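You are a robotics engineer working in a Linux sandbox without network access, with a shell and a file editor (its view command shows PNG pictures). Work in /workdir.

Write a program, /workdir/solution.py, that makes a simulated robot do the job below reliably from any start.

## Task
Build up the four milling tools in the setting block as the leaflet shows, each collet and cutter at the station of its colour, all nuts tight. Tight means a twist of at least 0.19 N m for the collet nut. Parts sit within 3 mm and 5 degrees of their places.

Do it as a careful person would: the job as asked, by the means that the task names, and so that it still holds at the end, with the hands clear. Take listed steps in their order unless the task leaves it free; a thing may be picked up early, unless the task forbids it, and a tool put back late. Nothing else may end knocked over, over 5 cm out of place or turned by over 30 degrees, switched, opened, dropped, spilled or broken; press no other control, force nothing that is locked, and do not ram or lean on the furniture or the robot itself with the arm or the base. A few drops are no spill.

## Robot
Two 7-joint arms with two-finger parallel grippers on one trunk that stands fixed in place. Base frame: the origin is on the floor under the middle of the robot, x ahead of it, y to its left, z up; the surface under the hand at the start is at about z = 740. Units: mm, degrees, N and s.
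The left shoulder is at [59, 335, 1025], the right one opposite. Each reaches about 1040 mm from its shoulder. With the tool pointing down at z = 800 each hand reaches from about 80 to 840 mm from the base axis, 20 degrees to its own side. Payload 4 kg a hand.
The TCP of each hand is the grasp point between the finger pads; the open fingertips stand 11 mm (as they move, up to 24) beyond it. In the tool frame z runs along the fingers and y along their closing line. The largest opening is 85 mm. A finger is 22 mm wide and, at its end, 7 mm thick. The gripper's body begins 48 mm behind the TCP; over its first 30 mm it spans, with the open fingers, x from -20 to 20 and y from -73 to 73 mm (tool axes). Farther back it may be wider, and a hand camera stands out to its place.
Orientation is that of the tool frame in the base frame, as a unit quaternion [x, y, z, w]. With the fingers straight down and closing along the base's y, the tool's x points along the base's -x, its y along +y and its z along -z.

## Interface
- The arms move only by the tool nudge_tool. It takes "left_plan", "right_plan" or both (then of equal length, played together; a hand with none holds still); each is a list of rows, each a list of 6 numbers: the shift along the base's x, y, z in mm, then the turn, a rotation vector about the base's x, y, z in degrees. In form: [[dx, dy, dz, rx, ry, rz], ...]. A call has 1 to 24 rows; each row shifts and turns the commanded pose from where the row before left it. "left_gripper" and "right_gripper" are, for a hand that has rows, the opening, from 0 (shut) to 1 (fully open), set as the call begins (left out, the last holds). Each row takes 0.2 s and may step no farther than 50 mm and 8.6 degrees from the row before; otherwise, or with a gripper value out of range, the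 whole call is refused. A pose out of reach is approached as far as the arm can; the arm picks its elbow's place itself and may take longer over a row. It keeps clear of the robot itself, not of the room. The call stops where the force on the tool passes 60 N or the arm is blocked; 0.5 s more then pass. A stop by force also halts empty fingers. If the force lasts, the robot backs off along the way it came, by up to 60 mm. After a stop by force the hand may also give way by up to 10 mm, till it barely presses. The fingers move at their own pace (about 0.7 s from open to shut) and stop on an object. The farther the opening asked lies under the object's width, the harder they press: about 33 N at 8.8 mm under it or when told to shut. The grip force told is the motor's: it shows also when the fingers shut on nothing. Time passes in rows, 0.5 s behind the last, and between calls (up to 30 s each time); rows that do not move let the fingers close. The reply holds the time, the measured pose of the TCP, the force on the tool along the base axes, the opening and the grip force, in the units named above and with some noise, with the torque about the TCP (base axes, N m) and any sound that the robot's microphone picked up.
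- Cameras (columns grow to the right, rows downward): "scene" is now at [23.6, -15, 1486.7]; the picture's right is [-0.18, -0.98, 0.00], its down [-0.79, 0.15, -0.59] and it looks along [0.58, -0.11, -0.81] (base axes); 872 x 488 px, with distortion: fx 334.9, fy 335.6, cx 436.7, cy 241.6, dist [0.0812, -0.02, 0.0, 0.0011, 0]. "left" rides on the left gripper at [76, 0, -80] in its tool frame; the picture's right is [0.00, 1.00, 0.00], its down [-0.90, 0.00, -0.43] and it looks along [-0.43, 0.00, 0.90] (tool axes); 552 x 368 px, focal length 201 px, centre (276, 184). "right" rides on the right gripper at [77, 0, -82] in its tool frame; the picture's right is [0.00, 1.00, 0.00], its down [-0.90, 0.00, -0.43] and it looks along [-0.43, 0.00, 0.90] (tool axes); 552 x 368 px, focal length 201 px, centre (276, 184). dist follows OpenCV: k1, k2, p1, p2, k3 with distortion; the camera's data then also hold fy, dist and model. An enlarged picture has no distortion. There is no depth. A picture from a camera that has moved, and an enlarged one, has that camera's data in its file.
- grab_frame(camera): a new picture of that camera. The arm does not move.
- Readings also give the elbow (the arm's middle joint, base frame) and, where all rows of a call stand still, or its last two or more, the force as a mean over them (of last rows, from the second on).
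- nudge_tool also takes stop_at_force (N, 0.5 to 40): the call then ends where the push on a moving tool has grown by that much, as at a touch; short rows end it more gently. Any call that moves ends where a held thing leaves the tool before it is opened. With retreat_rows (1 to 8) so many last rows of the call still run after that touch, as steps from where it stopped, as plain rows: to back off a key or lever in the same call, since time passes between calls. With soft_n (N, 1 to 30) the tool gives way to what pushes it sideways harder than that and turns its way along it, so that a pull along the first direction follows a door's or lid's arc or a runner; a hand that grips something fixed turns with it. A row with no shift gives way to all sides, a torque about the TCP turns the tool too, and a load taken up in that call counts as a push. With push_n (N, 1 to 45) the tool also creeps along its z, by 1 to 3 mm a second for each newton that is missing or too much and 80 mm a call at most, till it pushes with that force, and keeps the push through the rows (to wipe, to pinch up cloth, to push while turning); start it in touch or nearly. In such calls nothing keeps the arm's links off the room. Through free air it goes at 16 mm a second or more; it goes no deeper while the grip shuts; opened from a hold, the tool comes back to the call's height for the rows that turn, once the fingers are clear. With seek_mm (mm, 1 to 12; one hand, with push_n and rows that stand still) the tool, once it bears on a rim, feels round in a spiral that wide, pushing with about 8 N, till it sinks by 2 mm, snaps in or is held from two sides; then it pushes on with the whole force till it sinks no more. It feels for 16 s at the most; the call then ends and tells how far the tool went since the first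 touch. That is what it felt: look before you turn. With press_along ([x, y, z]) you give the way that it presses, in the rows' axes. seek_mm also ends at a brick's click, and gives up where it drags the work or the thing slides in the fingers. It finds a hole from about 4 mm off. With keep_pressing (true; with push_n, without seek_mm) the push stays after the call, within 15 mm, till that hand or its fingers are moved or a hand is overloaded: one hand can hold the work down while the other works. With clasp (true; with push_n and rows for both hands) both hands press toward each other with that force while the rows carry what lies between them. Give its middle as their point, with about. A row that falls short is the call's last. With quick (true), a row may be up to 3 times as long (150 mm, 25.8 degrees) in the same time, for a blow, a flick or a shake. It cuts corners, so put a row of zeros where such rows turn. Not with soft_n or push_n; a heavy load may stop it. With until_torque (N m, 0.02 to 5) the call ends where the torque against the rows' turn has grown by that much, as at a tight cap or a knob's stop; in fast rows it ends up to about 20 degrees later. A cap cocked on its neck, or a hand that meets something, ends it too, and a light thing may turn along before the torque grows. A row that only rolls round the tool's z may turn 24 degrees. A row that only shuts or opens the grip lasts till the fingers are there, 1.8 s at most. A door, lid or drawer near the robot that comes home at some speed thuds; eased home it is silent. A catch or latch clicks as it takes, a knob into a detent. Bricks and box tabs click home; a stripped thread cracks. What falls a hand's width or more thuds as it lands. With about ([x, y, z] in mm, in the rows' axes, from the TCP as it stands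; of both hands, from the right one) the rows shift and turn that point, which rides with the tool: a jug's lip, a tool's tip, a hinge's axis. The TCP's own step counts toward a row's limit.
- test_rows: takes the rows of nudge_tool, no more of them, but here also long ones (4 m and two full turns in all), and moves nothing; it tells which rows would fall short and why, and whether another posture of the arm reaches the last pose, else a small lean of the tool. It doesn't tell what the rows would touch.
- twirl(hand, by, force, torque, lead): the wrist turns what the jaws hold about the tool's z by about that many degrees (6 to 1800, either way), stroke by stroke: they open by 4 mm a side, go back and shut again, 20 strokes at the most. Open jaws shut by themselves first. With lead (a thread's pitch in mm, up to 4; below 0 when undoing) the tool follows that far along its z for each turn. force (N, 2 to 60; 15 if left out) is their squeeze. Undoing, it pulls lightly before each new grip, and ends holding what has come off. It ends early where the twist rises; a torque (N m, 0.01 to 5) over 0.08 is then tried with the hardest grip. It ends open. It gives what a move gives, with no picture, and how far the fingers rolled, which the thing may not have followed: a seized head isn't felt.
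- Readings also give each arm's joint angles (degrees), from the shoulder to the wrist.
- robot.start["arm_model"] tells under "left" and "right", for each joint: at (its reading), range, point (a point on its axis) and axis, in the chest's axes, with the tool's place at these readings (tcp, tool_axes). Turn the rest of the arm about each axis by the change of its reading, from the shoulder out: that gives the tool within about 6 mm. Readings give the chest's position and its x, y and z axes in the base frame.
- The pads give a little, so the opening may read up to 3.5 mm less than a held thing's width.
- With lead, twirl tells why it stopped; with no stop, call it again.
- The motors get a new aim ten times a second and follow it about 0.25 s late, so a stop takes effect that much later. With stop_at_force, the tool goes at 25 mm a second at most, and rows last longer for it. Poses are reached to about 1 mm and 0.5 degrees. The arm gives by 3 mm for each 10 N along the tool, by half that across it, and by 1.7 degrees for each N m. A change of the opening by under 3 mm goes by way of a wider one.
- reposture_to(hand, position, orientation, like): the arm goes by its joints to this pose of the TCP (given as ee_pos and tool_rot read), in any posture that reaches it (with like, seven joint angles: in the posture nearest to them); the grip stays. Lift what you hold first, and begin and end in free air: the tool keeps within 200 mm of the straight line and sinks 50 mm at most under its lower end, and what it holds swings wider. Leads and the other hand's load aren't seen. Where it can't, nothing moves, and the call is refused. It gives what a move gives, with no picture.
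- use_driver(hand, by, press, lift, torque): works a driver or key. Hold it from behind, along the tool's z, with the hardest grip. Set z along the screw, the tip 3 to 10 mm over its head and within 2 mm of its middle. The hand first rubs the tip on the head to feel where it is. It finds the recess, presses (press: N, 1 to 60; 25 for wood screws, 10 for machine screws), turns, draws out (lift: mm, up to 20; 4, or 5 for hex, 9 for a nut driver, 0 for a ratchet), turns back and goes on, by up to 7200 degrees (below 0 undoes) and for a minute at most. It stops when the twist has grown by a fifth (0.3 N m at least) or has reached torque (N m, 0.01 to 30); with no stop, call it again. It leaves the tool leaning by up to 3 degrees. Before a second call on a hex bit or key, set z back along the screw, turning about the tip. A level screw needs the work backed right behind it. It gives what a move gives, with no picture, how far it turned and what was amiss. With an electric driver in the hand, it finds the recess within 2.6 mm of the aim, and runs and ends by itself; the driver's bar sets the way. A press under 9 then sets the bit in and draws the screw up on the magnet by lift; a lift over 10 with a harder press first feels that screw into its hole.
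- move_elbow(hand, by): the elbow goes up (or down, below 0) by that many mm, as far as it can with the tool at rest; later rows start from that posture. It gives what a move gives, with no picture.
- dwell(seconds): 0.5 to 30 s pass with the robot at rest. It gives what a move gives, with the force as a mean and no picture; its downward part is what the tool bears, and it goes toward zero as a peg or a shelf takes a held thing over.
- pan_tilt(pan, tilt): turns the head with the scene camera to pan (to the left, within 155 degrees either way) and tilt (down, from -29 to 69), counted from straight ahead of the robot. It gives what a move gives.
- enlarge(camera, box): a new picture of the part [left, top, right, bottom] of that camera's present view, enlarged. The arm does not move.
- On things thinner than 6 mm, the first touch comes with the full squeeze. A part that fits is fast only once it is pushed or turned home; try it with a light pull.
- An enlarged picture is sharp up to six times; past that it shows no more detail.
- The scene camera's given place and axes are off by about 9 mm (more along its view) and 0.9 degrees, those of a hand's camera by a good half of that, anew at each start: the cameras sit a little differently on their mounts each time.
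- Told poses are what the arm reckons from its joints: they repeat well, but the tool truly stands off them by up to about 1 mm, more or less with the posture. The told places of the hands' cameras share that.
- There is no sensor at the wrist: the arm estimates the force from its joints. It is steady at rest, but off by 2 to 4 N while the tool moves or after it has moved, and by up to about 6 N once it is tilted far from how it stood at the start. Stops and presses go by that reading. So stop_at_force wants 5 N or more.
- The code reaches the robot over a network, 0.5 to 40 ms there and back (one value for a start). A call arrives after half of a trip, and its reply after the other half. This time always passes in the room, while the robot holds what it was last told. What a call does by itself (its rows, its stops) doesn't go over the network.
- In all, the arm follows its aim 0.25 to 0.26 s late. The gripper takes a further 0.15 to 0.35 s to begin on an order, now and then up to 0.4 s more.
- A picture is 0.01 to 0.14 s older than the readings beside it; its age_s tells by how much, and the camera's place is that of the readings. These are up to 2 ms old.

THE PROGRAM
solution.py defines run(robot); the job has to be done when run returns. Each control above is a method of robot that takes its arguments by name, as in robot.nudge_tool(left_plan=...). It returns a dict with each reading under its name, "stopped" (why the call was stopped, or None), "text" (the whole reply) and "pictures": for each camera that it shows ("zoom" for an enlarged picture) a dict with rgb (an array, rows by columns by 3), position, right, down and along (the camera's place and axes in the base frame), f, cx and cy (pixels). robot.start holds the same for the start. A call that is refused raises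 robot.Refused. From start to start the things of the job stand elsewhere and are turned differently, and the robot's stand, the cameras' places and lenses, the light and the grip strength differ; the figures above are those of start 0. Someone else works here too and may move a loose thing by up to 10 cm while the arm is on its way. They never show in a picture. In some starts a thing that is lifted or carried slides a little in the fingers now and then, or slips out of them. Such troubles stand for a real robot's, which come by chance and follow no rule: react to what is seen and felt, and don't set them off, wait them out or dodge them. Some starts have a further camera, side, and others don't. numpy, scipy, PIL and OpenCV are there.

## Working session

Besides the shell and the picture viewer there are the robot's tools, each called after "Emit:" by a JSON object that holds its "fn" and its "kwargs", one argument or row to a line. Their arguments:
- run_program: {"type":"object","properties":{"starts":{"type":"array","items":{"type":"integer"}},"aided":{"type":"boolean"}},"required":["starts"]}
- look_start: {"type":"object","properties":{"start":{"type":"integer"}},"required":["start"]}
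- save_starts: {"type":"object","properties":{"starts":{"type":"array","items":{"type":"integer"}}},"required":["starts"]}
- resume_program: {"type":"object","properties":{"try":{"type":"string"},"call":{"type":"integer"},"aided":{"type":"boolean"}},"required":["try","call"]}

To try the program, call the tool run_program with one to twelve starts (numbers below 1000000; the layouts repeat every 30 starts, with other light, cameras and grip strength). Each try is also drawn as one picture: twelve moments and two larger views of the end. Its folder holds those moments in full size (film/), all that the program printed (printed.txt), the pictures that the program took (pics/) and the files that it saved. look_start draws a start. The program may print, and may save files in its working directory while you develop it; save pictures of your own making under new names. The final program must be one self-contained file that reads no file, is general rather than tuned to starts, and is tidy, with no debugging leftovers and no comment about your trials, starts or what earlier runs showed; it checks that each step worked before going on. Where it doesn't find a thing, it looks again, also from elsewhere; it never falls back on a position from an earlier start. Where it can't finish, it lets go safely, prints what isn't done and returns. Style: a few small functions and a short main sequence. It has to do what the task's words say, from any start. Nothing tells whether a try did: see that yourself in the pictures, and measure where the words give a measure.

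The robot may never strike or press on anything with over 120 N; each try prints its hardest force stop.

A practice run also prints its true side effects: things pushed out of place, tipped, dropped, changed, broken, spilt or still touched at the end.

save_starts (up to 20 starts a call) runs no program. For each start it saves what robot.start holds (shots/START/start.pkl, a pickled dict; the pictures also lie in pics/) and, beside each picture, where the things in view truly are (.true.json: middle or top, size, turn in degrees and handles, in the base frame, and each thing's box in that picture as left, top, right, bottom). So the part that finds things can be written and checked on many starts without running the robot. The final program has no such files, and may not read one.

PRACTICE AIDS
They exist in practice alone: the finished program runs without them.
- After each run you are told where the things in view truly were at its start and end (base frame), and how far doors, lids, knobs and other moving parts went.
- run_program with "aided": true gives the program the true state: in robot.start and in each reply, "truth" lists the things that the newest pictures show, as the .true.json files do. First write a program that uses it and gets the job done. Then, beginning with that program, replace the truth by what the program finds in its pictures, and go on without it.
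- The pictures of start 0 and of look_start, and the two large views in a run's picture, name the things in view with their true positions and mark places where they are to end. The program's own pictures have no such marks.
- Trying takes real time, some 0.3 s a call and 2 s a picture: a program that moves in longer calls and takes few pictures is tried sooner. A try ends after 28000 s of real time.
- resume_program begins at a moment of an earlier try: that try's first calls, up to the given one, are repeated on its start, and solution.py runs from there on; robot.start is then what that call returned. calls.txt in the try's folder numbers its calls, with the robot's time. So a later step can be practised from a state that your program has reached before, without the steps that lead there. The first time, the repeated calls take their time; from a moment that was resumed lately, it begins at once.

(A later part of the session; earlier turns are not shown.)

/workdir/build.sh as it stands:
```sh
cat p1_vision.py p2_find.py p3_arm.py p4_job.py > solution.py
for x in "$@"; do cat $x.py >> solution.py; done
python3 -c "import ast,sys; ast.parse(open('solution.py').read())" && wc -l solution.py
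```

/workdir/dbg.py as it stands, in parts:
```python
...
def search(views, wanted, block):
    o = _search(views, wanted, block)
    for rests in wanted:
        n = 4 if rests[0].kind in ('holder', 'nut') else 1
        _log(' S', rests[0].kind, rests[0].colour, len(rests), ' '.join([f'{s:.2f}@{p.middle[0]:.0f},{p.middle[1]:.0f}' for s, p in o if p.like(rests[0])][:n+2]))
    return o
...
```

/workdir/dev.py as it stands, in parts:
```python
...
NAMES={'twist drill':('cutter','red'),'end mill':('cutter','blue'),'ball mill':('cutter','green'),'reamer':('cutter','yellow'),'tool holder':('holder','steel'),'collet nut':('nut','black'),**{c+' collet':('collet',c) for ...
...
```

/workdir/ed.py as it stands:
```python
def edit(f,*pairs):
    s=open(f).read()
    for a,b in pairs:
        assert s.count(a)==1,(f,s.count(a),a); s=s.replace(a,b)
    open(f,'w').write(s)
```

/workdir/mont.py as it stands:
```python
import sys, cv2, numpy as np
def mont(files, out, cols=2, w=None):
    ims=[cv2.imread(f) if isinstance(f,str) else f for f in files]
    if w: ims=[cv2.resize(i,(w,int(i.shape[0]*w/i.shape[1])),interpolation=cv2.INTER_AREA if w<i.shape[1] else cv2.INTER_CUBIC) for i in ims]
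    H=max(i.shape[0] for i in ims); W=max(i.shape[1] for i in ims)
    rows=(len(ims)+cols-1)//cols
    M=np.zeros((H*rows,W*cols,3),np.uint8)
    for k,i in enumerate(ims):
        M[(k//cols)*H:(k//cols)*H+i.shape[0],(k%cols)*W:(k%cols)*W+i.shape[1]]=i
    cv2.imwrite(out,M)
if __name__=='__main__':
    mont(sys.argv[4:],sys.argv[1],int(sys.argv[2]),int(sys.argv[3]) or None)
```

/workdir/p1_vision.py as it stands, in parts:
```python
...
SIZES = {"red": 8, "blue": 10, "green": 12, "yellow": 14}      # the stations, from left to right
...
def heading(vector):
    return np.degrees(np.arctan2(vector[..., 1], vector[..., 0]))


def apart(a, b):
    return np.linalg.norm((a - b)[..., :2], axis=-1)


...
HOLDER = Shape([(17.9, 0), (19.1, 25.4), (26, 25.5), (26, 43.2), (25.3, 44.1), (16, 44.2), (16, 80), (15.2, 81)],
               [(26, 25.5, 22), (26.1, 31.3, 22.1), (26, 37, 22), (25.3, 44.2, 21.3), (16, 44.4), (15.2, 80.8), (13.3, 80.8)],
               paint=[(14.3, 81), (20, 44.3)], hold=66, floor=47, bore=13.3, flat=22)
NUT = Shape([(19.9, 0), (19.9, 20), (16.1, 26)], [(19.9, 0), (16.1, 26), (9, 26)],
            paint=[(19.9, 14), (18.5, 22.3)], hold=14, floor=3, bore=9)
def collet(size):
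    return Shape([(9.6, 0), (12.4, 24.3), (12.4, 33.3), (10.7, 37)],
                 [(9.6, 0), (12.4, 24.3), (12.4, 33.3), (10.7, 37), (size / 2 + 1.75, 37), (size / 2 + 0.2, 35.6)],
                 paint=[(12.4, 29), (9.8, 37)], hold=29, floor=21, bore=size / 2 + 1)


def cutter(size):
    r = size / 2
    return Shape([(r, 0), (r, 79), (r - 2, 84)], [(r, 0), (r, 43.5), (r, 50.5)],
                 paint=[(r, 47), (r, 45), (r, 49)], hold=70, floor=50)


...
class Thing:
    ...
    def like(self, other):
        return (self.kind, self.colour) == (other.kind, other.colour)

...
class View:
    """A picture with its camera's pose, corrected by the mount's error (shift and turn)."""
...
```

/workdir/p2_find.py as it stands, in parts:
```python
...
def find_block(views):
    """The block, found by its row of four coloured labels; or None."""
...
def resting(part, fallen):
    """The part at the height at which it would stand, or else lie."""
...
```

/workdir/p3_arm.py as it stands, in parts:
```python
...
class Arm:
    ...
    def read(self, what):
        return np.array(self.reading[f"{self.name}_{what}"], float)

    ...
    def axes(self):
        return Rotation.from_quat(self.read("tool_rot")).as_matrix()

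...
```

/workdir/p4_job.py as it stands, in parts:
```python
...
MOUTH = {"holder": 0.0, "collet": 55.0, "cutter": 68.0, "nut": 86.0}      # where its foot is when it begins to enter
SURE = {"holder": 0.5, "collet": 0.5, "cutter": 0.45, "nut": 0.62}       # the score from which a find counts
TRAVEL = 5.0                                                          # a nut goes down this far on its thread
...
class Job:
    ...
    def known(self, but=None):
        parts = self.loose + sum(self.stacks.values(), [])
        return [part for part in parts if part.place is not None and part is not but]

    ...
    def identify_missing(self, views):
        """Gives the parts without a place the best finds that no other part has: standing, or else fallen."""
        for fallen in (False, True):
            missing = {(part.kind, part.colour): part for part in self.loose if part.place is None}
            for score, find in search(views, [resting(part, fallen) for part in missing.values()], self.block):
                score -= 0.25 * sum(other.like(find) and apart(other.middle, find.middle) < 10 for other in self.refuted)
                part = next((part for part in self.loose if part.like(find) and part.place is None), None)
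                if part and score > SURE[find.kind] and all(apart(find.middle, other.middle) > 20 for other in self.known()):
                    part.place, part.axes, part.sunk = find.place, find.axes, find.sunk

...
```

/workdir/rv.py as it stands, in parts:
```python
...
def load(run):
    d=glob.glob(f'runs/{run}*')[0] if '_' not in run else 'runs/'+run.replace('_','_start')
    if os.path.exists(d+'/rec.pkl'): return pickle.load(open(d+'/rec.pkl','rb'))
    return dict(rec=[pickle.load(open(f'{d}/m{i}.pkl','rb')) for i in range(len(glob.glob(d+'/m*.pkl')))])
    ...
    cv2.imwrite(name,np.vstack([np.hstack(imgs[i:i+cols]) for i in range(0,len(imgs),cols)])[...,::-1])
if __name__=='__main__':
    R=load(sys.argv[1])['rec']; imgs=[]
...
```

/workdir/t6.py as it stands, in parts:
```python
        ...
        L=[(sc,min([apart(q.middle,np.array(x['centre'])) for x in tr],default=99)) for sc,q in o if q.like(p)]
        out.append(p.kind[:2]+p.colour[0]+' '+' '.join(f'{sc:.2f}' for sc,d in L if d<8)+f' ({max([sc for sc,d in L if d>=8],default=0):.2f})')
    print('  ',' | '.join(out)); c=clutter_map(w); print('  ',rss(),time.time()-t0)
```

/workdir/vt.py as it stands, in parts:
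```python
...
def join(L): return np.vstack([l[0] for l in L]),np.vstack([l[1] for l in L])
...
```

```bash
cd /workdir && cat dev.py surveyonly.py notight.py sv.py; cat runs/011_start1/log.txt | tail -5
cat > t8.py <<'EOF'
import pickle,sys,time
exec(open('dev.py').read())
def load_survey(s,run='011'):
    d=f'runs/{run}_start{s}/'
    return [View(*a) for a in pickle.load(open(d+'wides.pkl','rb'))],[View(*a) for a in pickle.load(open(d+'tiles.pkl','rb'))],pickle.load(open(d+'truth.pkl','rb'))
if __name__=='__main__':
  for s in map(int,sys.argv[1:]):
    w,t,T=load_survey(s); t0=time.time()
    b=find_block(t); print(s,b.place,round(heading(b.axes[:,0]),1),[np.array(x['centre']) for x in T if 'block' in x['name']][:1])
    P=[Thing('holder','steel',HOLDER),Thing('nut','black',NUT)]+[Thing('collet',c,collet(d)) for c,d in SIZES.items()]+[Thing('cutter',c,cutter(d)) for c,d in SIZES.items()]
    o=search(t,[resting(p,False) for p in P],b); out=[]
    for p in P:
        tr=[x for x in T if NAMES.get(x['name'])==(p.kind,p.colour)]
        L=[(sc,min([apart(q.middle,np.array(x['centre'])) for x in tr],default=99)) for sc,q in o if q.like(p)]
        out.append(p.kind[:2]+p.colour[0]+' '+' '.join(f'{sc:.2f}/{d:.0f}' for sc,d in L if d<8)+f' ({max([sc for sc,d in L if d>=8],default=0):.2f})')
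    print('  ',' | '.join(out), round(time.time()-t0),flush=True)
EOF
(python3 t8.py 1 2 3 5 6 > a.txt 2>&1 &) ; python3 t8.py 8 9 10 13 17 > b.txt 2>&1; sleep 5; cat a.txt b.txt
```

```text
import glob,pickle,time,sys,os
for f in sorted(glob.glob('p[0-9]_*.py')): exec(open(f).read())
from mont import mont
np.set_printoptions(precision=2, suppress=True, linewidth=180)
pic=lambda r:list(r['pictures'].values())[0]
def draw(v,E,im=None,k=1,col=(0,255,0)):
    if im is None: im=cv2.resize((255*(v.rgb[...,::-1]/255.)**.7).astype(np.uint8),None,fx=k,fy=k,interpolation=cv2.INTER_CUBIC)
    for u in (v.pixel(E[:,:3])+.5)*k-.5:
        if abs(u).max()<5000: cv2.circle(im,tuple(np.rint(u).astype(int).tolist()),1 if k>1 else 0,col,-1)
    return im
NAMES={'twist drill':('cutter','red'),'end mill':('cutter','blue'),'ball mill':('cutter','green'),'reamer':('cutter','yellow'),'tool holder':('holder','steel'),'collet nut':('nut','black'),**{c+' collet':('collet',c) for c in SIZES}}
def fing(r):
    a,h=r['arm'],r['hand']; R=Rotation.from_quat(a[h+'_tool_rot']).as_matrix()
    return [c@R.T+a[h+'_ee_pos'] for c in finger_boxes(a[h+'_grip_width'])]
def load006(s):
    S=pickle.load(open(f'runs/006_start{s}/shots.pkl','rb')); wide=[];tiles=[]
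    for hand in('left','right'):
        L=[r for r in S if r['hand']==hand and r['tag']=='f85'][1::-1]; a=L[0]['arm']
        m,q=mount_error([View(pic(r),np.zeros(6),[1,1,1]) for r in L],np.array(a[hand+'_ee_pos']),Rotation.from_quat(a[hand+'_tool_rot']).as_matrix())
        for r in S:
            if r['hand']==hand and r['tag']=='all': b=np.median(pic(r)['rgb'][:230].reshape(-1,3),0); wide.append(View(pic(r),m,b,fing(r)))
            if r['hand']==hand and r['tag']=='tile': tiles.append(View(pic(r),m,b,fing(r)))
    T={(t['name'],tuple(t['centre'])):t for r in S for t in r.get('truth',[])}
    return wide,tiles,list(T.values())
def _run(robot):
    job = Job(robot); Job.identify_missing = lambda s, v: _dump('tiles', [x.args for x in v])
    global clutter_map
    clutter_map = lambda w: (_dump('wides', [x.args for x in w]), _dump('truth', list(_ALL.values())), as_map(bench_spots(CELL, 0)[:, 2] + BENCH))[2]
    job.prepare()
_tg = Job.tighten
Job.tighten = lambda s, c: _tg(s, c) if c == 'yellow' else None
# survey views rebuilt from a run's pics folder
exec(open('rv.py').read().split("if __name__")[0])
import json,re
def survey_views(run,s):
    d=f'runs/{run}_start{s}'; M=[np.array(eval(m)) for m in re.findall(r'MOUNT (\[.*?\])',open(d+'/log.txt').read())]
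    st=pickle.load(open(f'shots/{s}/start.pkl','rb')); F=sorted(glob.glob(d+'/pics/*_zoom.png'))[4:49]; wides,tiles=[],[]
    for k in range(9):
        h='left' if k<3 else 'right'; p0=st['pictures'][h]
        A0=np.array([p0[x] for x in('right','down','along')]).T; R0=Rotation.from_quat(st[h+'_tool_rot']).as_matrix()
        for j in range(5):
            f=F[5*k+j]; p=json.load(open(f[:-3]+'json')); p['rgb']=cv2.imread(f)[...,::-1].copy()
            A=np.array([p[x] for x in('right','down','along')]).T
            if j==0:
                R=A@A0.T@R0; tcp=np.array(p['position'])-R@R0.T@(np.array(p0['position'])-st[h+'_ee_pos'])
                fing=[c@R.T+tcp for c in finger_boxes(85)]
                v=View(p,M[k>2],np.ones(3),fing); b=v.bench_colour=np.float32(np.median(v.rgb[v.clear>0][::7],axis=0)); wides.append(v)
            else: tiles.append(View(p,M[k>2],b,fing))
    T={}
    for f in glob.glob(f'shots/{s}/pics/*.true.json'):
        t=json.load(open(f)); t=t if isinstance(t,list) else [v for v in t.values() if isinstance(v,list)][0]
        for x in t: T[x['name'],tuple(x['centre'])]=x
    return wides,tiles,list(T.values())
[64 44]   . nudge r 6 [ 10.7 189.5  45.8] {'right_gripper': 1.0} -> [ 529.9 -149.3 1001.2] F [ 0.6 -0.1  2.3] w 85.0  
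[70 46]   . nudge r 5 [-149.9   -0.7   -0.7] {'right_gripper': 1.0} -> [ 380.3 -151.1 1000.8] F [0.9 0.  2.3] w 85.0  
[76 50]   . nudge r 10 [  19.7 -368.9   -0.8]  -> [ 399.9 -520.1  998.8] F [-0.5  0.9  0.3] w 85.0  
[76 50] BLOCK [ 579.8 -201.   779. ] -0.1545875732820385
[76 50] END real 143 cpu 3 MB 225
1 [ 579.84 -200.97  779.  ] -0.2 []
   hos 1.20/1 1.13/1 1.02/1 0.74/2 (0.31) | nub 1.24/1 1.21/1 1.21/0 1.01/1 (0.40) | cor 1.14/2 (0.17) | cob 1.24/1 (0.14) | cog 1.07/2 (0.00) | coy 1.26/0 (0.12) | cur 0.85/3 (0.15) | cub 0.85/1 (0.52) | cug 0.80/1 (0.41) | cuy 0.55/1 (0.56) 33
2 [ 630.14 -250.02  779.  ] -0.0 []
   hos 1.10/1 1.07/1 1.03/2 0.63/1 (0.21) | nub 1.29/1 1.29/1 1.26/1 1.21/1 (0.48) | cor 0.80/0 (0.10) | cob 1.13/1 (0.12) | cog  (0.00) | coy 1.28/1 (0.05) | cur 0.75/1 (0.15) | cub 0.89/2 (0.23) | cug 0.76/3 (0.10) | cuy 0.65/2 (0.38) 28
3 [ 680.39 -249.87  779.  ] 0.0 []
   hos 1.22/1 1.19/1 1.11/1 1.03/1 (0.25) | nub 1.29/0 1.28/1 1.27/1 1.19/2 (0.28) | cor 1.13/1 (0.08) | cob 1.18/1 (0.18) | cog 1.11/1 (0.12) | coy 1.14/2 (0.10) | cur 0.83/2 (0.15) | cub 0.90/3 (0.32) | cug 0.79/2 (0.45) | cuy 0.62/3 (0.27) 24
5 [ 630.07 -199.74  779.  ] 0.1 []
   hos 1.16/2 1.04/2 1.02/1 0.66/2 (0.26) | nub 1.26/1 1.23/1 1.22/2 1.22/1 (0.42) | cor 0.81/1 (0.10) | cob 1.08/1 (0.13) | cog 1.05/2 (0.00) | coy 1.12/1 (0.06) | cur 0.74/4 (0.30) | cub 0.84/3 (0.48) | cug 0.79/1 (0.29) | cuy 0.63/2 (0.25) 25
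6 [ 629.35 -149.43  779.  ] -0.0 []
   hos 1.16/0 1.12/1 0.70/1 0.67/1 (0.31) | nub 1.31/1 1.23/1 1.21/1 1.14/0 (0.44) | cor 1.22/2 (0.10) | cob 1.13/1 (0.12) | cog 1.06/0 (0.00) | coy 1.18/2 (0.11) | cur 0.85/1 (0.39) | cub 0.95/1 (0.20) | cug 0.82/4 (0.42) | cuy 0.74/0 (0.29) 24
8 [ 581.17 -199.31  779.  ] -0.1 []
   hos 1.14/3 1.08/2 1.01/2 0.67/3 (0.28) | nub 1.28/1 1.22/2 1.21/2 1.20/3 (0.48) | cor 0.82/1 (0.14) | cob 1.22/1 (0.16) | cog 1.01/3 (0.00) | coy 1.00/3 (0.06) | cur 0.85/1 (0.15) | cub 0.84/2 (0.24) | cug 0.80/2 (0.22) | cuy 0.61/1 (0.21) 29
9 [ 681.3  -200.11  779.  ] -0.0 []
   hos 1.20/1 1.09/1 1.02/1 0.98/1 (0.27) | nub 1.28/1 1.20/1 1.20/2 1.16/1 (0.60) | cor 1.27/1 (0.11) | cob 1.12/2 (0.18) | cog 1.10/4 (0.00) | coy 1.28/2 (0.09) | cur 0.79/2 (0.22) | cub 0.89/3 (0.29) | cug 0.83/3 (0.18) | cuy 0.62/4 (0.47) 27
10 [ 631.36 -200.29  779.  ] -0.4 []
   hos 1.17/1 1.14/1 1.11/1 1.05/2 (0.23) | nub 1.27/1 1.26/1 1.25/1 1.22/1 (0.47) | cor 1.09/2 (0.13) | cob 1.16/2 (0.10) | cog 1.04/2 (0.00) | coy 0.95/1 (0.10) | cur 0.78/4 (0.18) | cub 0.90/4 (0.24) | cug 0.79/3 (0.27) | cuy 0.62/3 (0.20) 27
13 [579.65 -99.88 779.  ] -0.0 []
   hos 1.10/1 1.04/2 0.69/1 0.67/2 (0.34) | nub 1.27/1 1.25/1 1.19/1 0.85/1 (0.63) | cor 1.07/1 (0.12) | cob 1.07/0 (0.14) | cog 1.01/1 (0.06) | coy 1.10/2 (0.10) | cur 0.85/1 (0.18) | cub 0.75/1 (0.20) | cug 0.84/1 (0.16) | cuy 0.73/2 (0.17) 25
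17 [ 630.15 -249.59  779.  ] 0.1 []
   hos 1.10/2 1.08/1 1.05/1 0.66/2 (0.30) | nub 1.29/2 1.24/1 1.24/1 1.24/2 (0.25) | cor 1.20/1 (0.10) | cob 1.18/1 (0.13) | cog 0.64/0 (0.00) | coy 1.33/2 (0.20) | cur 0.83/1 (0.22) | cub 0.88/2 (0.21) | cug 0.80/1 (0.33) | cuy 0.71/2 (0.63) 27
```

```bash
cd /workdir && cat > t9.py <<'EOF'
exec(open('t8.py').read().split("if __name__")[0])
for s in map(int,sys.argv[1:]):
    w,t,T=load_survey(s); b=find_block(t)
    P=[Thing('cutter',c,cutter(d)) for c,d in SIZES.items()]+[Thing('nut','black',NUT)]
    o=search(t,[resting(p,False) for p in P],b)
    for sc,q in o:
        tr=[x for x in T if NAMES.get(x['name'])==(q.kind,q.colour)]
        if sc>0.35 and min([apart(q.middle,np.array(x['centre'])) for x in tr],default=99)>8:
            n=min(T,key=lambda x:apart(q.middle,np.array(x['centre'])))
            print(s,q.kind,q.colour,round(sc,2),q.middle,n['name'],n['centre'],round(apart(q.middle,np.array(n['centre']))))
EOF
(python3 t9.py 1 2 3 5 6 > a.txt 2>&1 &) ; python3 t9.py 8 9 10 13 17 > b.txt 2>&1; sleep 3; cat a.txt b.txt
```

```text
1 cutter yellow 0.56 [ 379.63 -489.59  786.  ] yellow collet [376.0, -482.0, 758.0] 8
1 cutter blue 0.52 [ 597.17 -497.36  786.05] blue collet [598.0, -493.0, 758.0] 4
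1 cutter green 0.41 [ 590.75 -547.92  786.13] green collet [591.0, -551.0, 758.0] 3
1 nut black 0.4 [690.22 137.76 752.97] tool holder [636.0, 247.0, 780.0] 122
2 nut black 0.48 [ 417.15 -386.51  752.94] blue collet [422.0, -383.0, 758.0] 6
2 cutter yellow 0.38 [ 506.43 -508.05  786.07] yellow collet [512.0, -508.0, 758.0] 6
3 cutter green 0.45 [ 552.27 -613.13  786.07] green collet [558.0, -620.0, 758.0] 9
5 cutter blue 0.48 [ 514.32 -306.74  786.01] blue collet [526.0, -290.0, 758.0] 20
5 nut black 0.42 [662.17 137.08 752.92] holder rack [700.0, 100.0, 751.0] 53
5 nut black 0.39 [742.21 140.29 753.18] holder rack [700.0, 100.0, 751.0] 58
5 nut black 0.37 [ 735.16 -149.55  753.  ] tool holder [737.0, -98.0, 780.0] 52
6 nut black 0.44 [661.53 189.04 753.38] collet nut [565.0, 142.0, 753.0] 107
6 cutter green 0.42 [ 506.48 -640.85  786.  ] green collet [517.0, -647.0, 758.0] 12
6 cutter red 0.39 [ 623.7  -487.17  786.  ] red collet [624.0, -479.0, 758.0] 8
6 nut black 0.39 [ 624.72 -481.64  753.04] red collet [624.0, -479.0, 758.0] 3
6 nut black 0.35 [406.78 154.24 753.1 ] tool holder [401.0, 152.0, 780.0] 6
8 nut black 0.48 [ 576.81 -386.67  752.92] blue collet [579.0, -389.0, 758.0] 3
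8 nut black 0.38 [689.85 137.76 752.98] tool holder [702.0, 2.0, 780.0] 136
9 nut black 0.6 [805.39 160.47 753.1 ] tool holder [680.0, 287.0, 780.0] 178
9 cutter yellow 0.47 [ 489.4  -523.08  785.96] yellow collet [494.0, -523.0, 758.0] 5
9 nut black 0.39 [707.92 138.57 753.04] collet nut [588.0, 174.0, 753.0] 125
9 nut black 0.37 [ 816.66 -159.95  753.11] tool holder [815.0, -160.0, 780.0] 2
10 nut black 0.47 [ 414.79 -365.27  752.89] yellow collet [419.0, -363.0, 758.0] 5
10 nut black 0.41 [662.75 137.41 752.96] tool holder [664.0, 255.0, 780.0] 118
13 nut black 0.63 [697.13 178.56 753.19] tool holder [842.0, 211.0, 780.0] 148
13 nut black 0.46 [689.21 240.53 753.08] tool holder [842.0, 211.0, 780.0] 156
13 nut black 0.43 [689.26 156.69 753.16] tool holder [842.0, 211.0, 780.0] 162
17 cutter yellow 0.63 [ 582.12 -552.21  786.01] yellow collet [575.0, -554.0, 762.0] 7
```

```bash
cd /workdir && python3 - <<'EOF'
from ed import edit
edit('p4_job.py',
('"nut": 0.62}','"nut": 0.68}'),
('''all(apart(find.middle, other.middle) > 20 for other in self.known())''','''all(apart(find.middle, other.middle) > 26 for other in self.known())'''))
EOF
python3 - <<'EOF'
import glob,json,collections
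Z=collections.Counter()
for f in glob.glob('/workdir/shots/*/pics/*.true.json'):
    t=json.load(open(f)); t=t if isinstance(t,list) else [v for v in t.values() if isinstance(v,list)][0]
    for x in t: Z[x['name'],round(x['centre'][2]),x.get('tilt')]+=1
for k in sorted(Z,key=str): print(k,Z[k])
EOF
bash build.sh dbg; timeout 200 python3 mock.py 1 | tail -8
```

```text
('ball mill', 786, 0) 70
('blue collet', 758, 0) 70
('collet nut', 753, 0) 280
('collet rack', 748, 0) 3
('end mill', 786, 0) 70
('green collet', 751, 84) 4
('green collet', 758, 0) 66
('holder rack', 751, 0) 3
('reamer', 786, 0) 67
('red collet', 758, 0) 63
('red collet', 762, 0) 7
('tool holder', 780, 0) 280
('twist drill', 786, 0) 67
('yellow collet', 758, 0) 57
('yellow collet', 762, 0) 13
1262 solution.py
The red tool is not finished: the nut did not screw down.
The blue tool is not finished: the nut did not screw down.
The green tool is not finished: the nut did not screw down.
The yellow tool is not finished: the nut did not screw down.
213 calls 1397 rows
```

Emit:
{"fn": "run_program", "kwargs": {
  "starts": [1,2,3,5,6,8,9,13],
  "aided": true
}}

```text
start 1: the program ran to its end; ended at 843 s after 335 calls; force stops 0; side effects: none; picture: runs/012_start1/film.png
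truly, at the start (base frame, mm): tool holder middle [832.0, 151.0, 780.0], turned -15.0 degrees; red collet middle [627.0, -604.0, 758.0], turned 107.0 degrees; twist drill middle [681.0, -411.0, 786.0], turned -95.0 degrees; tool holder middle [708.0, -234.0, 780.0], turned -44.0 degrees; blue collet middle [598.0, -493.0, 758.0], turned 150.0 degrees; end mill middle [673.0, -511.0, 786.0], turned -95.0 degrees; tool holder middle [477.0, -99.0, 780.0], turned -11.0 degrees; green collet middle [591.0, -551.0, 758.0], turned 23.0 degrees; ball mill middle [685.0, -361.0, 786.0], turned -95.0 degrees; tool holder middle [636.0, 247.0, 780.0], turned 95.0 degrees; yellow collet middle [376.0, -482.0, 758.0], turned 51.0 degrees; reamer middle [677.0, -461.0, 786.0], turned -95.0 degrees; collet nut middle [429.0, 270.0, 753.0], turned 82.0 degrees; collet nut middle [367.0, 89.0, 753.0], turned -27.0 degrees; collet nut middle [465.0, 89.0, 753.0], turned -94.0 degrees; collet nut middle [390.0, -5.0, 753.0], turned 23.0 degrees
truly, at the end (base frame, mm): tool holder middle [787.0, 79.0, 780.0], turned -11.0 degrees; twist drill middle [581.0, -86.0, 844.0], turned -95.0 degrees; tool holder middle [580.0, -314.0, 793.0], turned -90.0 degrees; blue collet middle [598.0, -493.0, 758.0], turned 150.0 degrees; end mill middle [673.0, -511.0, 786.0], turned -95.0 degrees; tool holder middle [580.0, -238.0, 793.0], turned -88.0 degrees; ball mill middle [581.0, -238.0, 844.0], turned -92.0 degrees; tool holder middle [580.0, -86.0, 793.0], turned 90.0 degrees; yellow collet middle [580.0, -314.0, 828.0], turned 52.0 degrees; reamer middle [580.0, -314.0, 844.0], turned -94.0 degrees; collet nut middle [580.0, -86.0, 838.0], turned 171.0 degrees; collet nut middle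 [580.0, -314.0, 838.0], turned -168.0 degrees; collet nut middle [580.0, -238.0, 838.0], turned 84.0 degrees; collet nut middle [390.0, -5.0, 753.0], turned 23.0 degrees; collet rack middle [530.0, -510.0, 748.0], turned -90.0 degrees; shank rack middle [679.0, -436.0, 754.0], turned -95.0 degrees
blue station: the holder is not where it was; trying again
The blue tool is not finished: the right arm did not get to its place (None).

start 2: the program ran to its end; ended at 93 s after 83 calls; force stops 0; side effects: none; picture: runs/012_start2/film.png
truly, at the start (base frame, mm): tool holder middle [772.0, -285.0, 780.0], turned -146.0 degrees; red collet middle [418.0, -543.0, 758.0], turned 21.0 degrees; twist drill middle [727.0, -509.0, 786.0], turned -126.0 degrees; tool holder middle [904.0, 145.0, 780.0], turned 129.0 degrees; blue collet middle [422.0, -383.0, 758.0], turned -109.0 degrees; end mill middle [668.0, -590.0, 786.0], turned -126.0 degrees; tool holder middle [864.0, 53.0, 780.0], turned 112.0 degrees; green collet middle [575.0, -701.0, 751.0], turned 17.0 degrees; ball mill middle [756.0, -468.0, 786.0], turned -126.0 degrees; tool holder middle [752.0, -120.0, 780.0], turned -167.0 degrees; yellow collet middle [512.0, -508.0, 758.0], turned 140.0 degrees; reamer middle [698.0, -549.0, 786.0], turned -126.0 degrees; collet nut middle [597.0, 229.0, 753.0], turned -34.0 degrees; collet nut middle [384.0, -20.0, 753.0], turned 23.0 degrees; collet nut middle [440.0, -120.0, 753.0], turned 177.0 degrees; collet nut middle [521.0, -194.0, 753.0], turned -144.0 degrees
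truly, at the end (base frame, mm): tool holder middle [772.0, -285.0, 780.0], turned -146.0 degrees; red collet middle [418.0, -543.0, 758.0], turned 21.0 degrees; twist drill middle [727.0, -509.0, 786.0], turned -126.0 degrees; tool holder middle [970.0, 225.0, 762.0], turned 143.0 degrees; blue collet middle [422.0, -383.0, 758.0], turned -109.0 degrees; end mill middle [668.0, -590.0, 786.0], turned -126.0 degrees; tool holder middle [864.0, 53.0, 780.0], turned 112.0 degrees; green collet middle [575.0, -701.0, 751.0], turned 17.0 degrees; ball mill middle [756.0, -468.0, 786.0], turned -126.0 degrees; tool holder middle [752.0, -120.0, 780.0], turned -167.0 degrees; yellow collet middle [512.0, -508.0, 758.0], turned 140.0 degrees; reamer middle [698.0, -549.0, 786.0], turned -126.0 degrees; collet nut middle [597.0, 229.0, 753.0], turned -34.0 degrees; collet nut middle [384.0, -20.0, 753.0], turned 23.0 degrees; collet nut middle [440.0, -120.0, 753.0], turned 177.0 degrees; collet nut middle [521.0, -194.0, 753.0], turned -144.0 degrees
CRASH

start 3: the program ran to its end; ended at 91 s after 83 calls; force stops 0; side effects: none; picture: runs/012_start3/film.png
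truly, at the start (base frame, mm): tool holder middle [654.0, -57.0, 780.0], turned 6.0 degrees; red collet middle [509.0, -579.0, 758.0], turned -157.0 degrees; twist drill middle [794.0, -563.0, 786.0], turned -58.0 degrees; tool holder middle [558.0, -299.0, 780.0], turned 114.0 degrees; blue collet middle [549.0, -457.0, 758.0], turned -132.0 degrees; end mill middle [847.0, -647.0, 786.0], turned -58.0 degrees; tool holder middle [761.0, -326.0, 780.0], turned -152.0 degrees; green collet middle [558.0, -620.0, 758.0], turned -10.0 degrees; ball mill middle [767.0, -520.0, 786.0], turned -58.0 degrees; tool holder middle [638.0, 217.0, 780.0], turned 170.0 degrees; yellow collet middle [444.0, -405.0, 758.0], turned -83.0 degrees; reamer middle [820.0, -605.0, 786.0], turned -58.0 degrees; collet nut middle [456.0, 161.0, 753.0], turned 113.0 degrees; collet nut middle [543.0, -9.0, 753.0], turned -103.0 degrees; collet nut middle [570.0, 115.0, 753.0], turned -146.0 degrees; collet nut middle [557.0, -221.0, 753.0], turned 39.0 degrees
truly, at the end (base frame, mm): tool holder middle [654.0, -57.0, 780.0], turned 6.0 degrees; red collet middle [509.0, -579.0, 758.0], turned -157.0 degrees; twist drill middle [794.0, -563.0, 786.0], turned -58.0 degrees; tool holder middle [558.0, -299.0, 780.0], turned 114.0 degrees; blue collet middle [549.0, -457.0, 758.0], turned -132.0 degrees; end mill middle [847.0, -647.0, 786.0], turned -58.0 degrees; tool holder middle [761.0, -326.0, 780.0], turned -152.0 degrees; green collet middle [558.0, -620.0, 758.0], turned -10.0 degrees; ball mill middle [767.0, -520.0, 786.0], turned -58.0 degrees; tool holder middle [625.0, 306.0, 762.0], turned -39.0 degrees; yellow collet middle [444.0, -405.0, 758.0], turned -83.0 degrees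; reamer middle [820.0, -605.0, 786.0], turned -58.0 degrees; collet nut middle [456.0, 161.0, 753.0], turned 113.0 degrees; collet nut middle [543.0, -9.0, 753.0], turned -103.0 degrees; collet nut middle [570.0, 115.0, 753.0], turned -146.0 degrees; collet nut middle [557.0, -221.0, 753.0], turned 39.0 degrees
CRASH

start 5: the program ran to its end; ended at 936 s after 553 calls; force stops 0; side effects: none; picture: runs/012_start5/film.png
truly, at the start (base frame, mm): tool holder middle [828.0, 111.0, 780.0], turned -20.0 degrees; red collet middle [417.0, -526.0, 758.0], turned 127.0 degrees; tool holder middle [392.0, -24.0, 780.0], turned 117.0 degrees; blue collet middle [526.0, -290.0, 758.0], turned 166.0 degrees; end mill middle [757.0, -523.0, 786.0], turned -65.0 degrees; tool holder middle [739.0, -231.0, 780.0], turned 37.0 degrees; green collet middle [659.0, -595.0, 758.0], turned -47.0 degrees; ball mill middle [695.0, -386.0, 786.0], turned -65.0 degrees; tool holder middle [737.0, -98.0, 780.0], turned -155.0 degrees; yellow collet middle [442.0, -397.0, 758.0], turned -54.0 degrees; collet nut middle [541.0, 140.0, 753.0], turned -92.0 degrees; collet nut middle [395.0, 87.0, 753.0], turned -97.0 degrees; collet nut middle [499.0, 14.0, 753.0], turned 81.0 degrees; collet nut middle [571.0, -6.0, 753.0], turned -84.0 degrees; holder rack middle [700.0, 100.0, 751.0], turned -90.0 degrees; collet rack middle [580.0, -510.0, 748.0], turned -90.0 degrees
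truly, at the end (base frame, mm): tool holder middle [630.0, -86.0, 793.0], turned -90.0 degrees; twist drill middle [630.0, -87.0, 844.0], turned -64.0 degrees; tool holder middle [630.0, -162.0, 793.0], turned 91.0 degrees; blue collet middle [631.0, -162.0, 828.0], turned 169.0 degrees; end mill middle [631.0, -162.0, 844.0], turned -35.0 degrees; tool holder middle [630.0, -314.0, 793.0], turned 90.0 degrees; ball mill middle [630.0, -238.0, 844.0], turned -64.0 degrees; tool holder middle [630.0, -238.0, 793.0], turned -89.0 degrees; yellow collet middle [630.0, -314.0, 828.0], turned -53.0 degrees; reamer middle [630.0, -314.0, 844.0], turned -65.0 degrees; collet nut middle [630.0, -86.0, 843.0], turned -94.0 degrees; collet nut middle [630.0, -162.0, 838.0], turned 97.0 degrees; collet nut middle [630.0, -238.0, 838.0], turned -168.0 degrees; collet nut middle [630.0, -314.0, 838.0], turned 20.0 degrees; collet rack middle [580.0, -510.0, 748.0], turned -90.0 degrees; shank rack middle [726.0, -454.0, 754.0], turned -65.0 degrees
green station: the right arm did not get to its place (None); trying again
blue station: the cutter is not where it was; trying again
The red tool is not finished: the right arm did not get to its place (None).

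start 6: the program ran to its end; ended at 986 s after 369 calls; force stops 0; side effects: none; picture: runs/012_start6/film.png
truly, at the start (base frame, mm): tool holder middle [623.0, 321.0, 780.0], turned -58.0 degrees; red collet middle [624.0, -479.0, 758.0], turned 74.0 degrees; twist drill middle [769.0, -464.0, 786.0], turned -115.0 degrees; tool holder middle [741.0, -43.0, 780.0], turned -81.0 degrees; blue collet middle [515.0, -288.0, 758.0], turned 54.0 degrees; end mill middle [726.0, -554.0, 786.0], turned -115.0 degrees; tool holder middle [523.0, -196.0, 780.0], turned -21.0 degrees; green collet middle [517.0, -647.0, 758.0], turned -62.0 degrees; ball mill middle [790.0, -419.0, 786.0], turned -115.0 degrees; tool holder middle [401.0, 152.0, 780.0], turned 156.0 degrees; yellow collet middle [491.0, -414.0, 758.0], turned -98.0 degrees; reamer middle [747.0, -509.0, 786.0], turned -115.0 degrees; collet nut middle [490.0, 325.0, 753.0], turned 121.0 degrees; collet nut middle [494.0, 211.0, 753.0], turned -6.0 degrees; collet nut middle [565.0, 142.0, 753.0], turned -72.0 degrees; collet nut middle [341.0, -45.0, 753.0], turned 25.0 degrees
truly, at the end (base frame, mm): tool holder middle [630.0, -36.0, 793.0], turned -90.0 degrees; twist drill middle [630.0, -36.0, 844.0], turned -114.0 degrees; tool holder middle [630.0, -188.0, 793.0], turned -90.0 degrees; end mill middle [631.0, -111.0, 844.0], turned -104.0 degrees; tool holder middle [630.0, -264.0, 793.0], turned -89.0 degrees; ball mill middle [630.0, -188.0, 844.0], turned -114.0 degrees; tool holder middle [630.0, -112.0, 793.0], turned 91.0 degrees; yellow collet middle [630.0, -265.0, 828.0], turned -97.0 degrees; reamer middle [630.0, -265.0, 844.0], turned -115.0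 degrees; collet nut middle [630.0, -36.0, 838.0], turned -132.0 degrees; collet nut middle [630.0, -112.0, 838.0], turned 59.0 degrees; collet nut middle [630.0, -188.0, 838.0], turned 30.0 degrees; collet nut middle [630.0, -264.0, 838.0], turned 108.0 degrees; collet rack middle [580.0, -460.0, 748.0], turned -90.0 degrees; shank rack middle [758.0, -486.0, 754.0], turned -115.0 degrees

start 8: the program ran to its end; ended at 91 s after 83 calls; force stops 0; side effects: none; picture: runs/012_start8/film.png
truly, at the start (base frame, mm): tool holder middle [845.0, 115.0, 780.0], turned -104.0 degrees; red collet middle [396.0, -554.0, 758.0], turned -125.0 degrees; twist drill middle [685.0, -458.0, 786.0], turned -112.0 degrees; tool holder middle [702.0, 2.0, 780.0], turned -8.0 degrees; blue collet middle [579.0, -389.0, 758.0], turned -133.0 degrees; end mill middle [648.0, -551.0, 786.0], turned -112.0 degrees; tool holder middle [720.0, 280.0, 780.0], turned 156.0 degrees; green collet middle [515.0, -626.0, 758.0], turned -84.0 degrees; ball mill middle [703.0, -411.0, 786.0], turned -112.0 degrees; tool holder middle [688.0, -84.0, 780.0], turned 94.0 degrees; yellow collet middle [400.0, -356.0, 762.0], turned -101.0 degrees; reamer middle [666.0, -504.0, 786.0], turned -112.0 degrees; collet nut middle [328.0, 134.0, 753.0], turned -28.0 degrees; collet nut middle [408.0, -9.0, 753.0], turned 130.0 degrees; collet nut middle [357.0, 69.0, 753.0], turned -97.0 degrees; collet nut middle [495.0, -182.0, 753.0], turned 41.0 degrees
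truly, at the end (base frame, mm): tool holder middle [845.0, 115.0, 780.0], turned -104.0 degrees; red collet middle [396.0, -554.0, 758.0], turned -125.0 degrees; twist drill middle [685.0, -458.0, 786.0], turned -112.0 degrees; tool holder middle [702.0, 2.0, 780.0], turned -8.0 degrees; blue collet middle [579.0, -389.0, 758.0], turned -133.0 degrees; end mill middle [648.0, -551.0, 786.0], turned -112.0 degrees; tool holder middle [808.0, 287.0, 766.0], turned 95.0 degrees; green collet middle [515.0, -626.0, 758.0], turned -84.0 degrees; ball mill middle [703.0, -411.0, 786.0], turned -112.0 degrees; tool holder middle [688.0, -84.0, 780.0], turned 94.0 degrees; yellow collet middle [400.0, -356.0, 762.0], turned -101.0 degrees; reamer middle [666.0, -504.0, 786.0], turned -112.0 degrees; collet nut middle [328.0, 134.0, 753.0], turned -28.0 degrees; collet nut middle [408.0, -9.0, 753.0], turned 130.0 degrees; collet nut middle [357.0, 69.0, 753.0], turned -97.0 degrees; collet nut middle [495.0, -182.0, 753.0], turned 41.0 degrees
CRASH

start 9: the program ran to its end; ended at 143 s after 117 calls; force stops 0; side effects: none; picture: runs/012_start9/film.png
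truly, at the start (base frame, mm): tool holder middle [533.0, -136.0, 780.0], turned -64.0 degrees; red collet middle [629.0, -516.0, 762.0], turned -90.0 degrees; twist drill middle [737.0, -476.0, 786.0], turned -65.0 degrees; tool holder middle [527.0, 295.0, 780.0], turned 12.0 degrees; blue collet middle [420.0, -372.0, 758.0], turned -170.0 degrees; end mill middle [779.0, -567.0, 786.0], turned -65.0 degrees; tool holder middle [680.0, 287.0, 780.0], turned 39.0 degrees; green collet middle [656.0, -641.0, 758.0], turned -72.0 degrees; ball mill middle [717.0, -430.0, 786.0], turned -65.0 degrees; tool holder middle [815.0, -160.0, 780.0], turned 158.0 degrees; yellow collet middle [494.0, -523.0, 758.0], turned 86.0 degrees; reamer middle [758.0, -521.0, 786.0], turned -65.0 degrees; collet nut middle [475.0, 176.0, 753.0], turned 109.0 degrees; collet nut middle [588.0, 174.0, 753.0], turned -90.0 degrees; collet nut middle [448.0, 46.0, 753.0], turned -138.0 degrees; collet nut middle [602.0, -2.0, 753.0], turned -6.0 degrees
truly, at the end (base frame, mm): tool holder middle [582.0, -56.0, 762.0], turned -18.0 degrees; red collet middle [629.0, -516.0, 762.0], turned -90.0 degrees; twist drill middle [737.0, -476.0, 786.0], turned -65.0 degrees; tool holder middle [680.0, -86.0, 793.0], turned -91.0 degrees; blue collet middle [420.0, -372.0, 758.0], turned -170.0 degrees; end mill middle [779.0, -567.0, 786.0], turned -65.0 degrees; tool holder middle [680.0, -162.0, 793.0], turned 91.0 degrees; green collet middle [656.0, -641.0, 758.0], turned -72.0 degrees; ball mill middle [717.0, -430.0, 786.0], turned -65.0 degrees; tool holder middle [815.0, -160.0, 780.0], turned 158.0 degrees; yellow collet middle [494.0, -523.0, 758.0], turned 86.0 degrees; reamer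 middle [758.0, -521.0, 786.0], turned -65.0 degrees; collet nut middle [475.0, 176.0, 753.0], turned 109.0 degrees; collet nut middle [588.0, 174.0, 753.0], turned -90.0 degrees; collet nut middle [448.0, 46.0, 753.0], turned -138.0 degrees; collet nut middle [603.0, 0.0, 753.0], turned -5.0 degrees
CRASH

start 13: the program ran to its end; ended at 1056 s after 610 calls; force stops 0; side effects: none; picture: runs/012_start13/film.png
truly, at the start (base frame, mm): tool holder middle [316.0, 162.0, 780.0], turned -94.0 degrees; red collet middle [396.0, -337.0, 758.0], turned -98.0 degrees; twist drill middle [634.0, -415.0, 786.0], turned -84.0 degrees; tool holder middle [842.0, 211.0, 780.0], turned -120.0 degrees; blue collet middle [541.0, -295.0, 758.0], turned 53.0 degrees; end mill middle [646.0, -514.0, 786.0], turned -84.0 degrees; tool holder middle [713.0, -50.0, 780.0], turned -55.0 degrees; green collet middle [383.0, -430.0, 758.0], turned 162.0 degrees; ball mill middle [629.0, -365.0, 786.0], turned -84.0 degrees; tool holder middle [722.0, -243.0, 780.0], turned -4.0 degrees; yellow collet middle [332.0, -319.0, 758.0], turned -154.0 degrees; reamer middle [640.0, -464.0, 786.0], turned -84.0 degrees; collet nut middle [402.0, 281.0, 753.0], turned 13.0 degrees; collet nut middle [520.0, 252.0, 753.0], turned -168.0 degrees; collet nut middle [477.0, -10.0, 753.0], turned 139.0 degrees; collet nut middle [520.0, 134.0, 753.0], turned -102.0 degrees
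truly, at the end (base frame, mm): tool holder middle [580.0, -62.0, 793.0], turned -90.0 degrees; twist drill middle [580.0, 14.0, 844.0], turned -75.0 degrees; tool holder middle [580.0, 14.0, 793.0], turned -88.0 degrees; blue collet middle [581.0, -62.0, 828.0], turned 44.0 degrees; end mill middle [637.0, -524.0, 773.0], turned -51.0 degrees; tool holder middle [580.0, -138.0, 793.0], turned -92.0 degrees; ball mill middle [580.0, -139.0, 844.0], turned -86.0 degrees; tool holder middle [580.0, -214.0, 793.0], turned 88.0 degrees; yellow collet middle [580.0, -214.0, 828.0], turned -143.0 degrees; reamer middle [580.0, -214.0, 844.0], turned -86.0 degrees; collet nut middle [580.0, 14.0, 838.0], turned 114.0 degrees; collet nut middle [580.0, -138.0, 838.0], turned -103.0 degrees; collet nut middle [477.0, -10.0, 753.0], turned 139.0 degrees; collet nut middle [580.0, -214.0, 838.0], turned 75.0 degrees; collet rack middle [530.0, -410.0, 748.0], turned -90.0 degrees; shank rack middle [638.0, -439.0, 754.0], turned -83.0 degrees
blue station: the cutter has shifted in the fingers; trying again
blue station: the cutter is not where it was; trying again
blue station: the cutter is not where it was; trying again
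The blue tool is not finished: the right arm did not get to its place (None).
```

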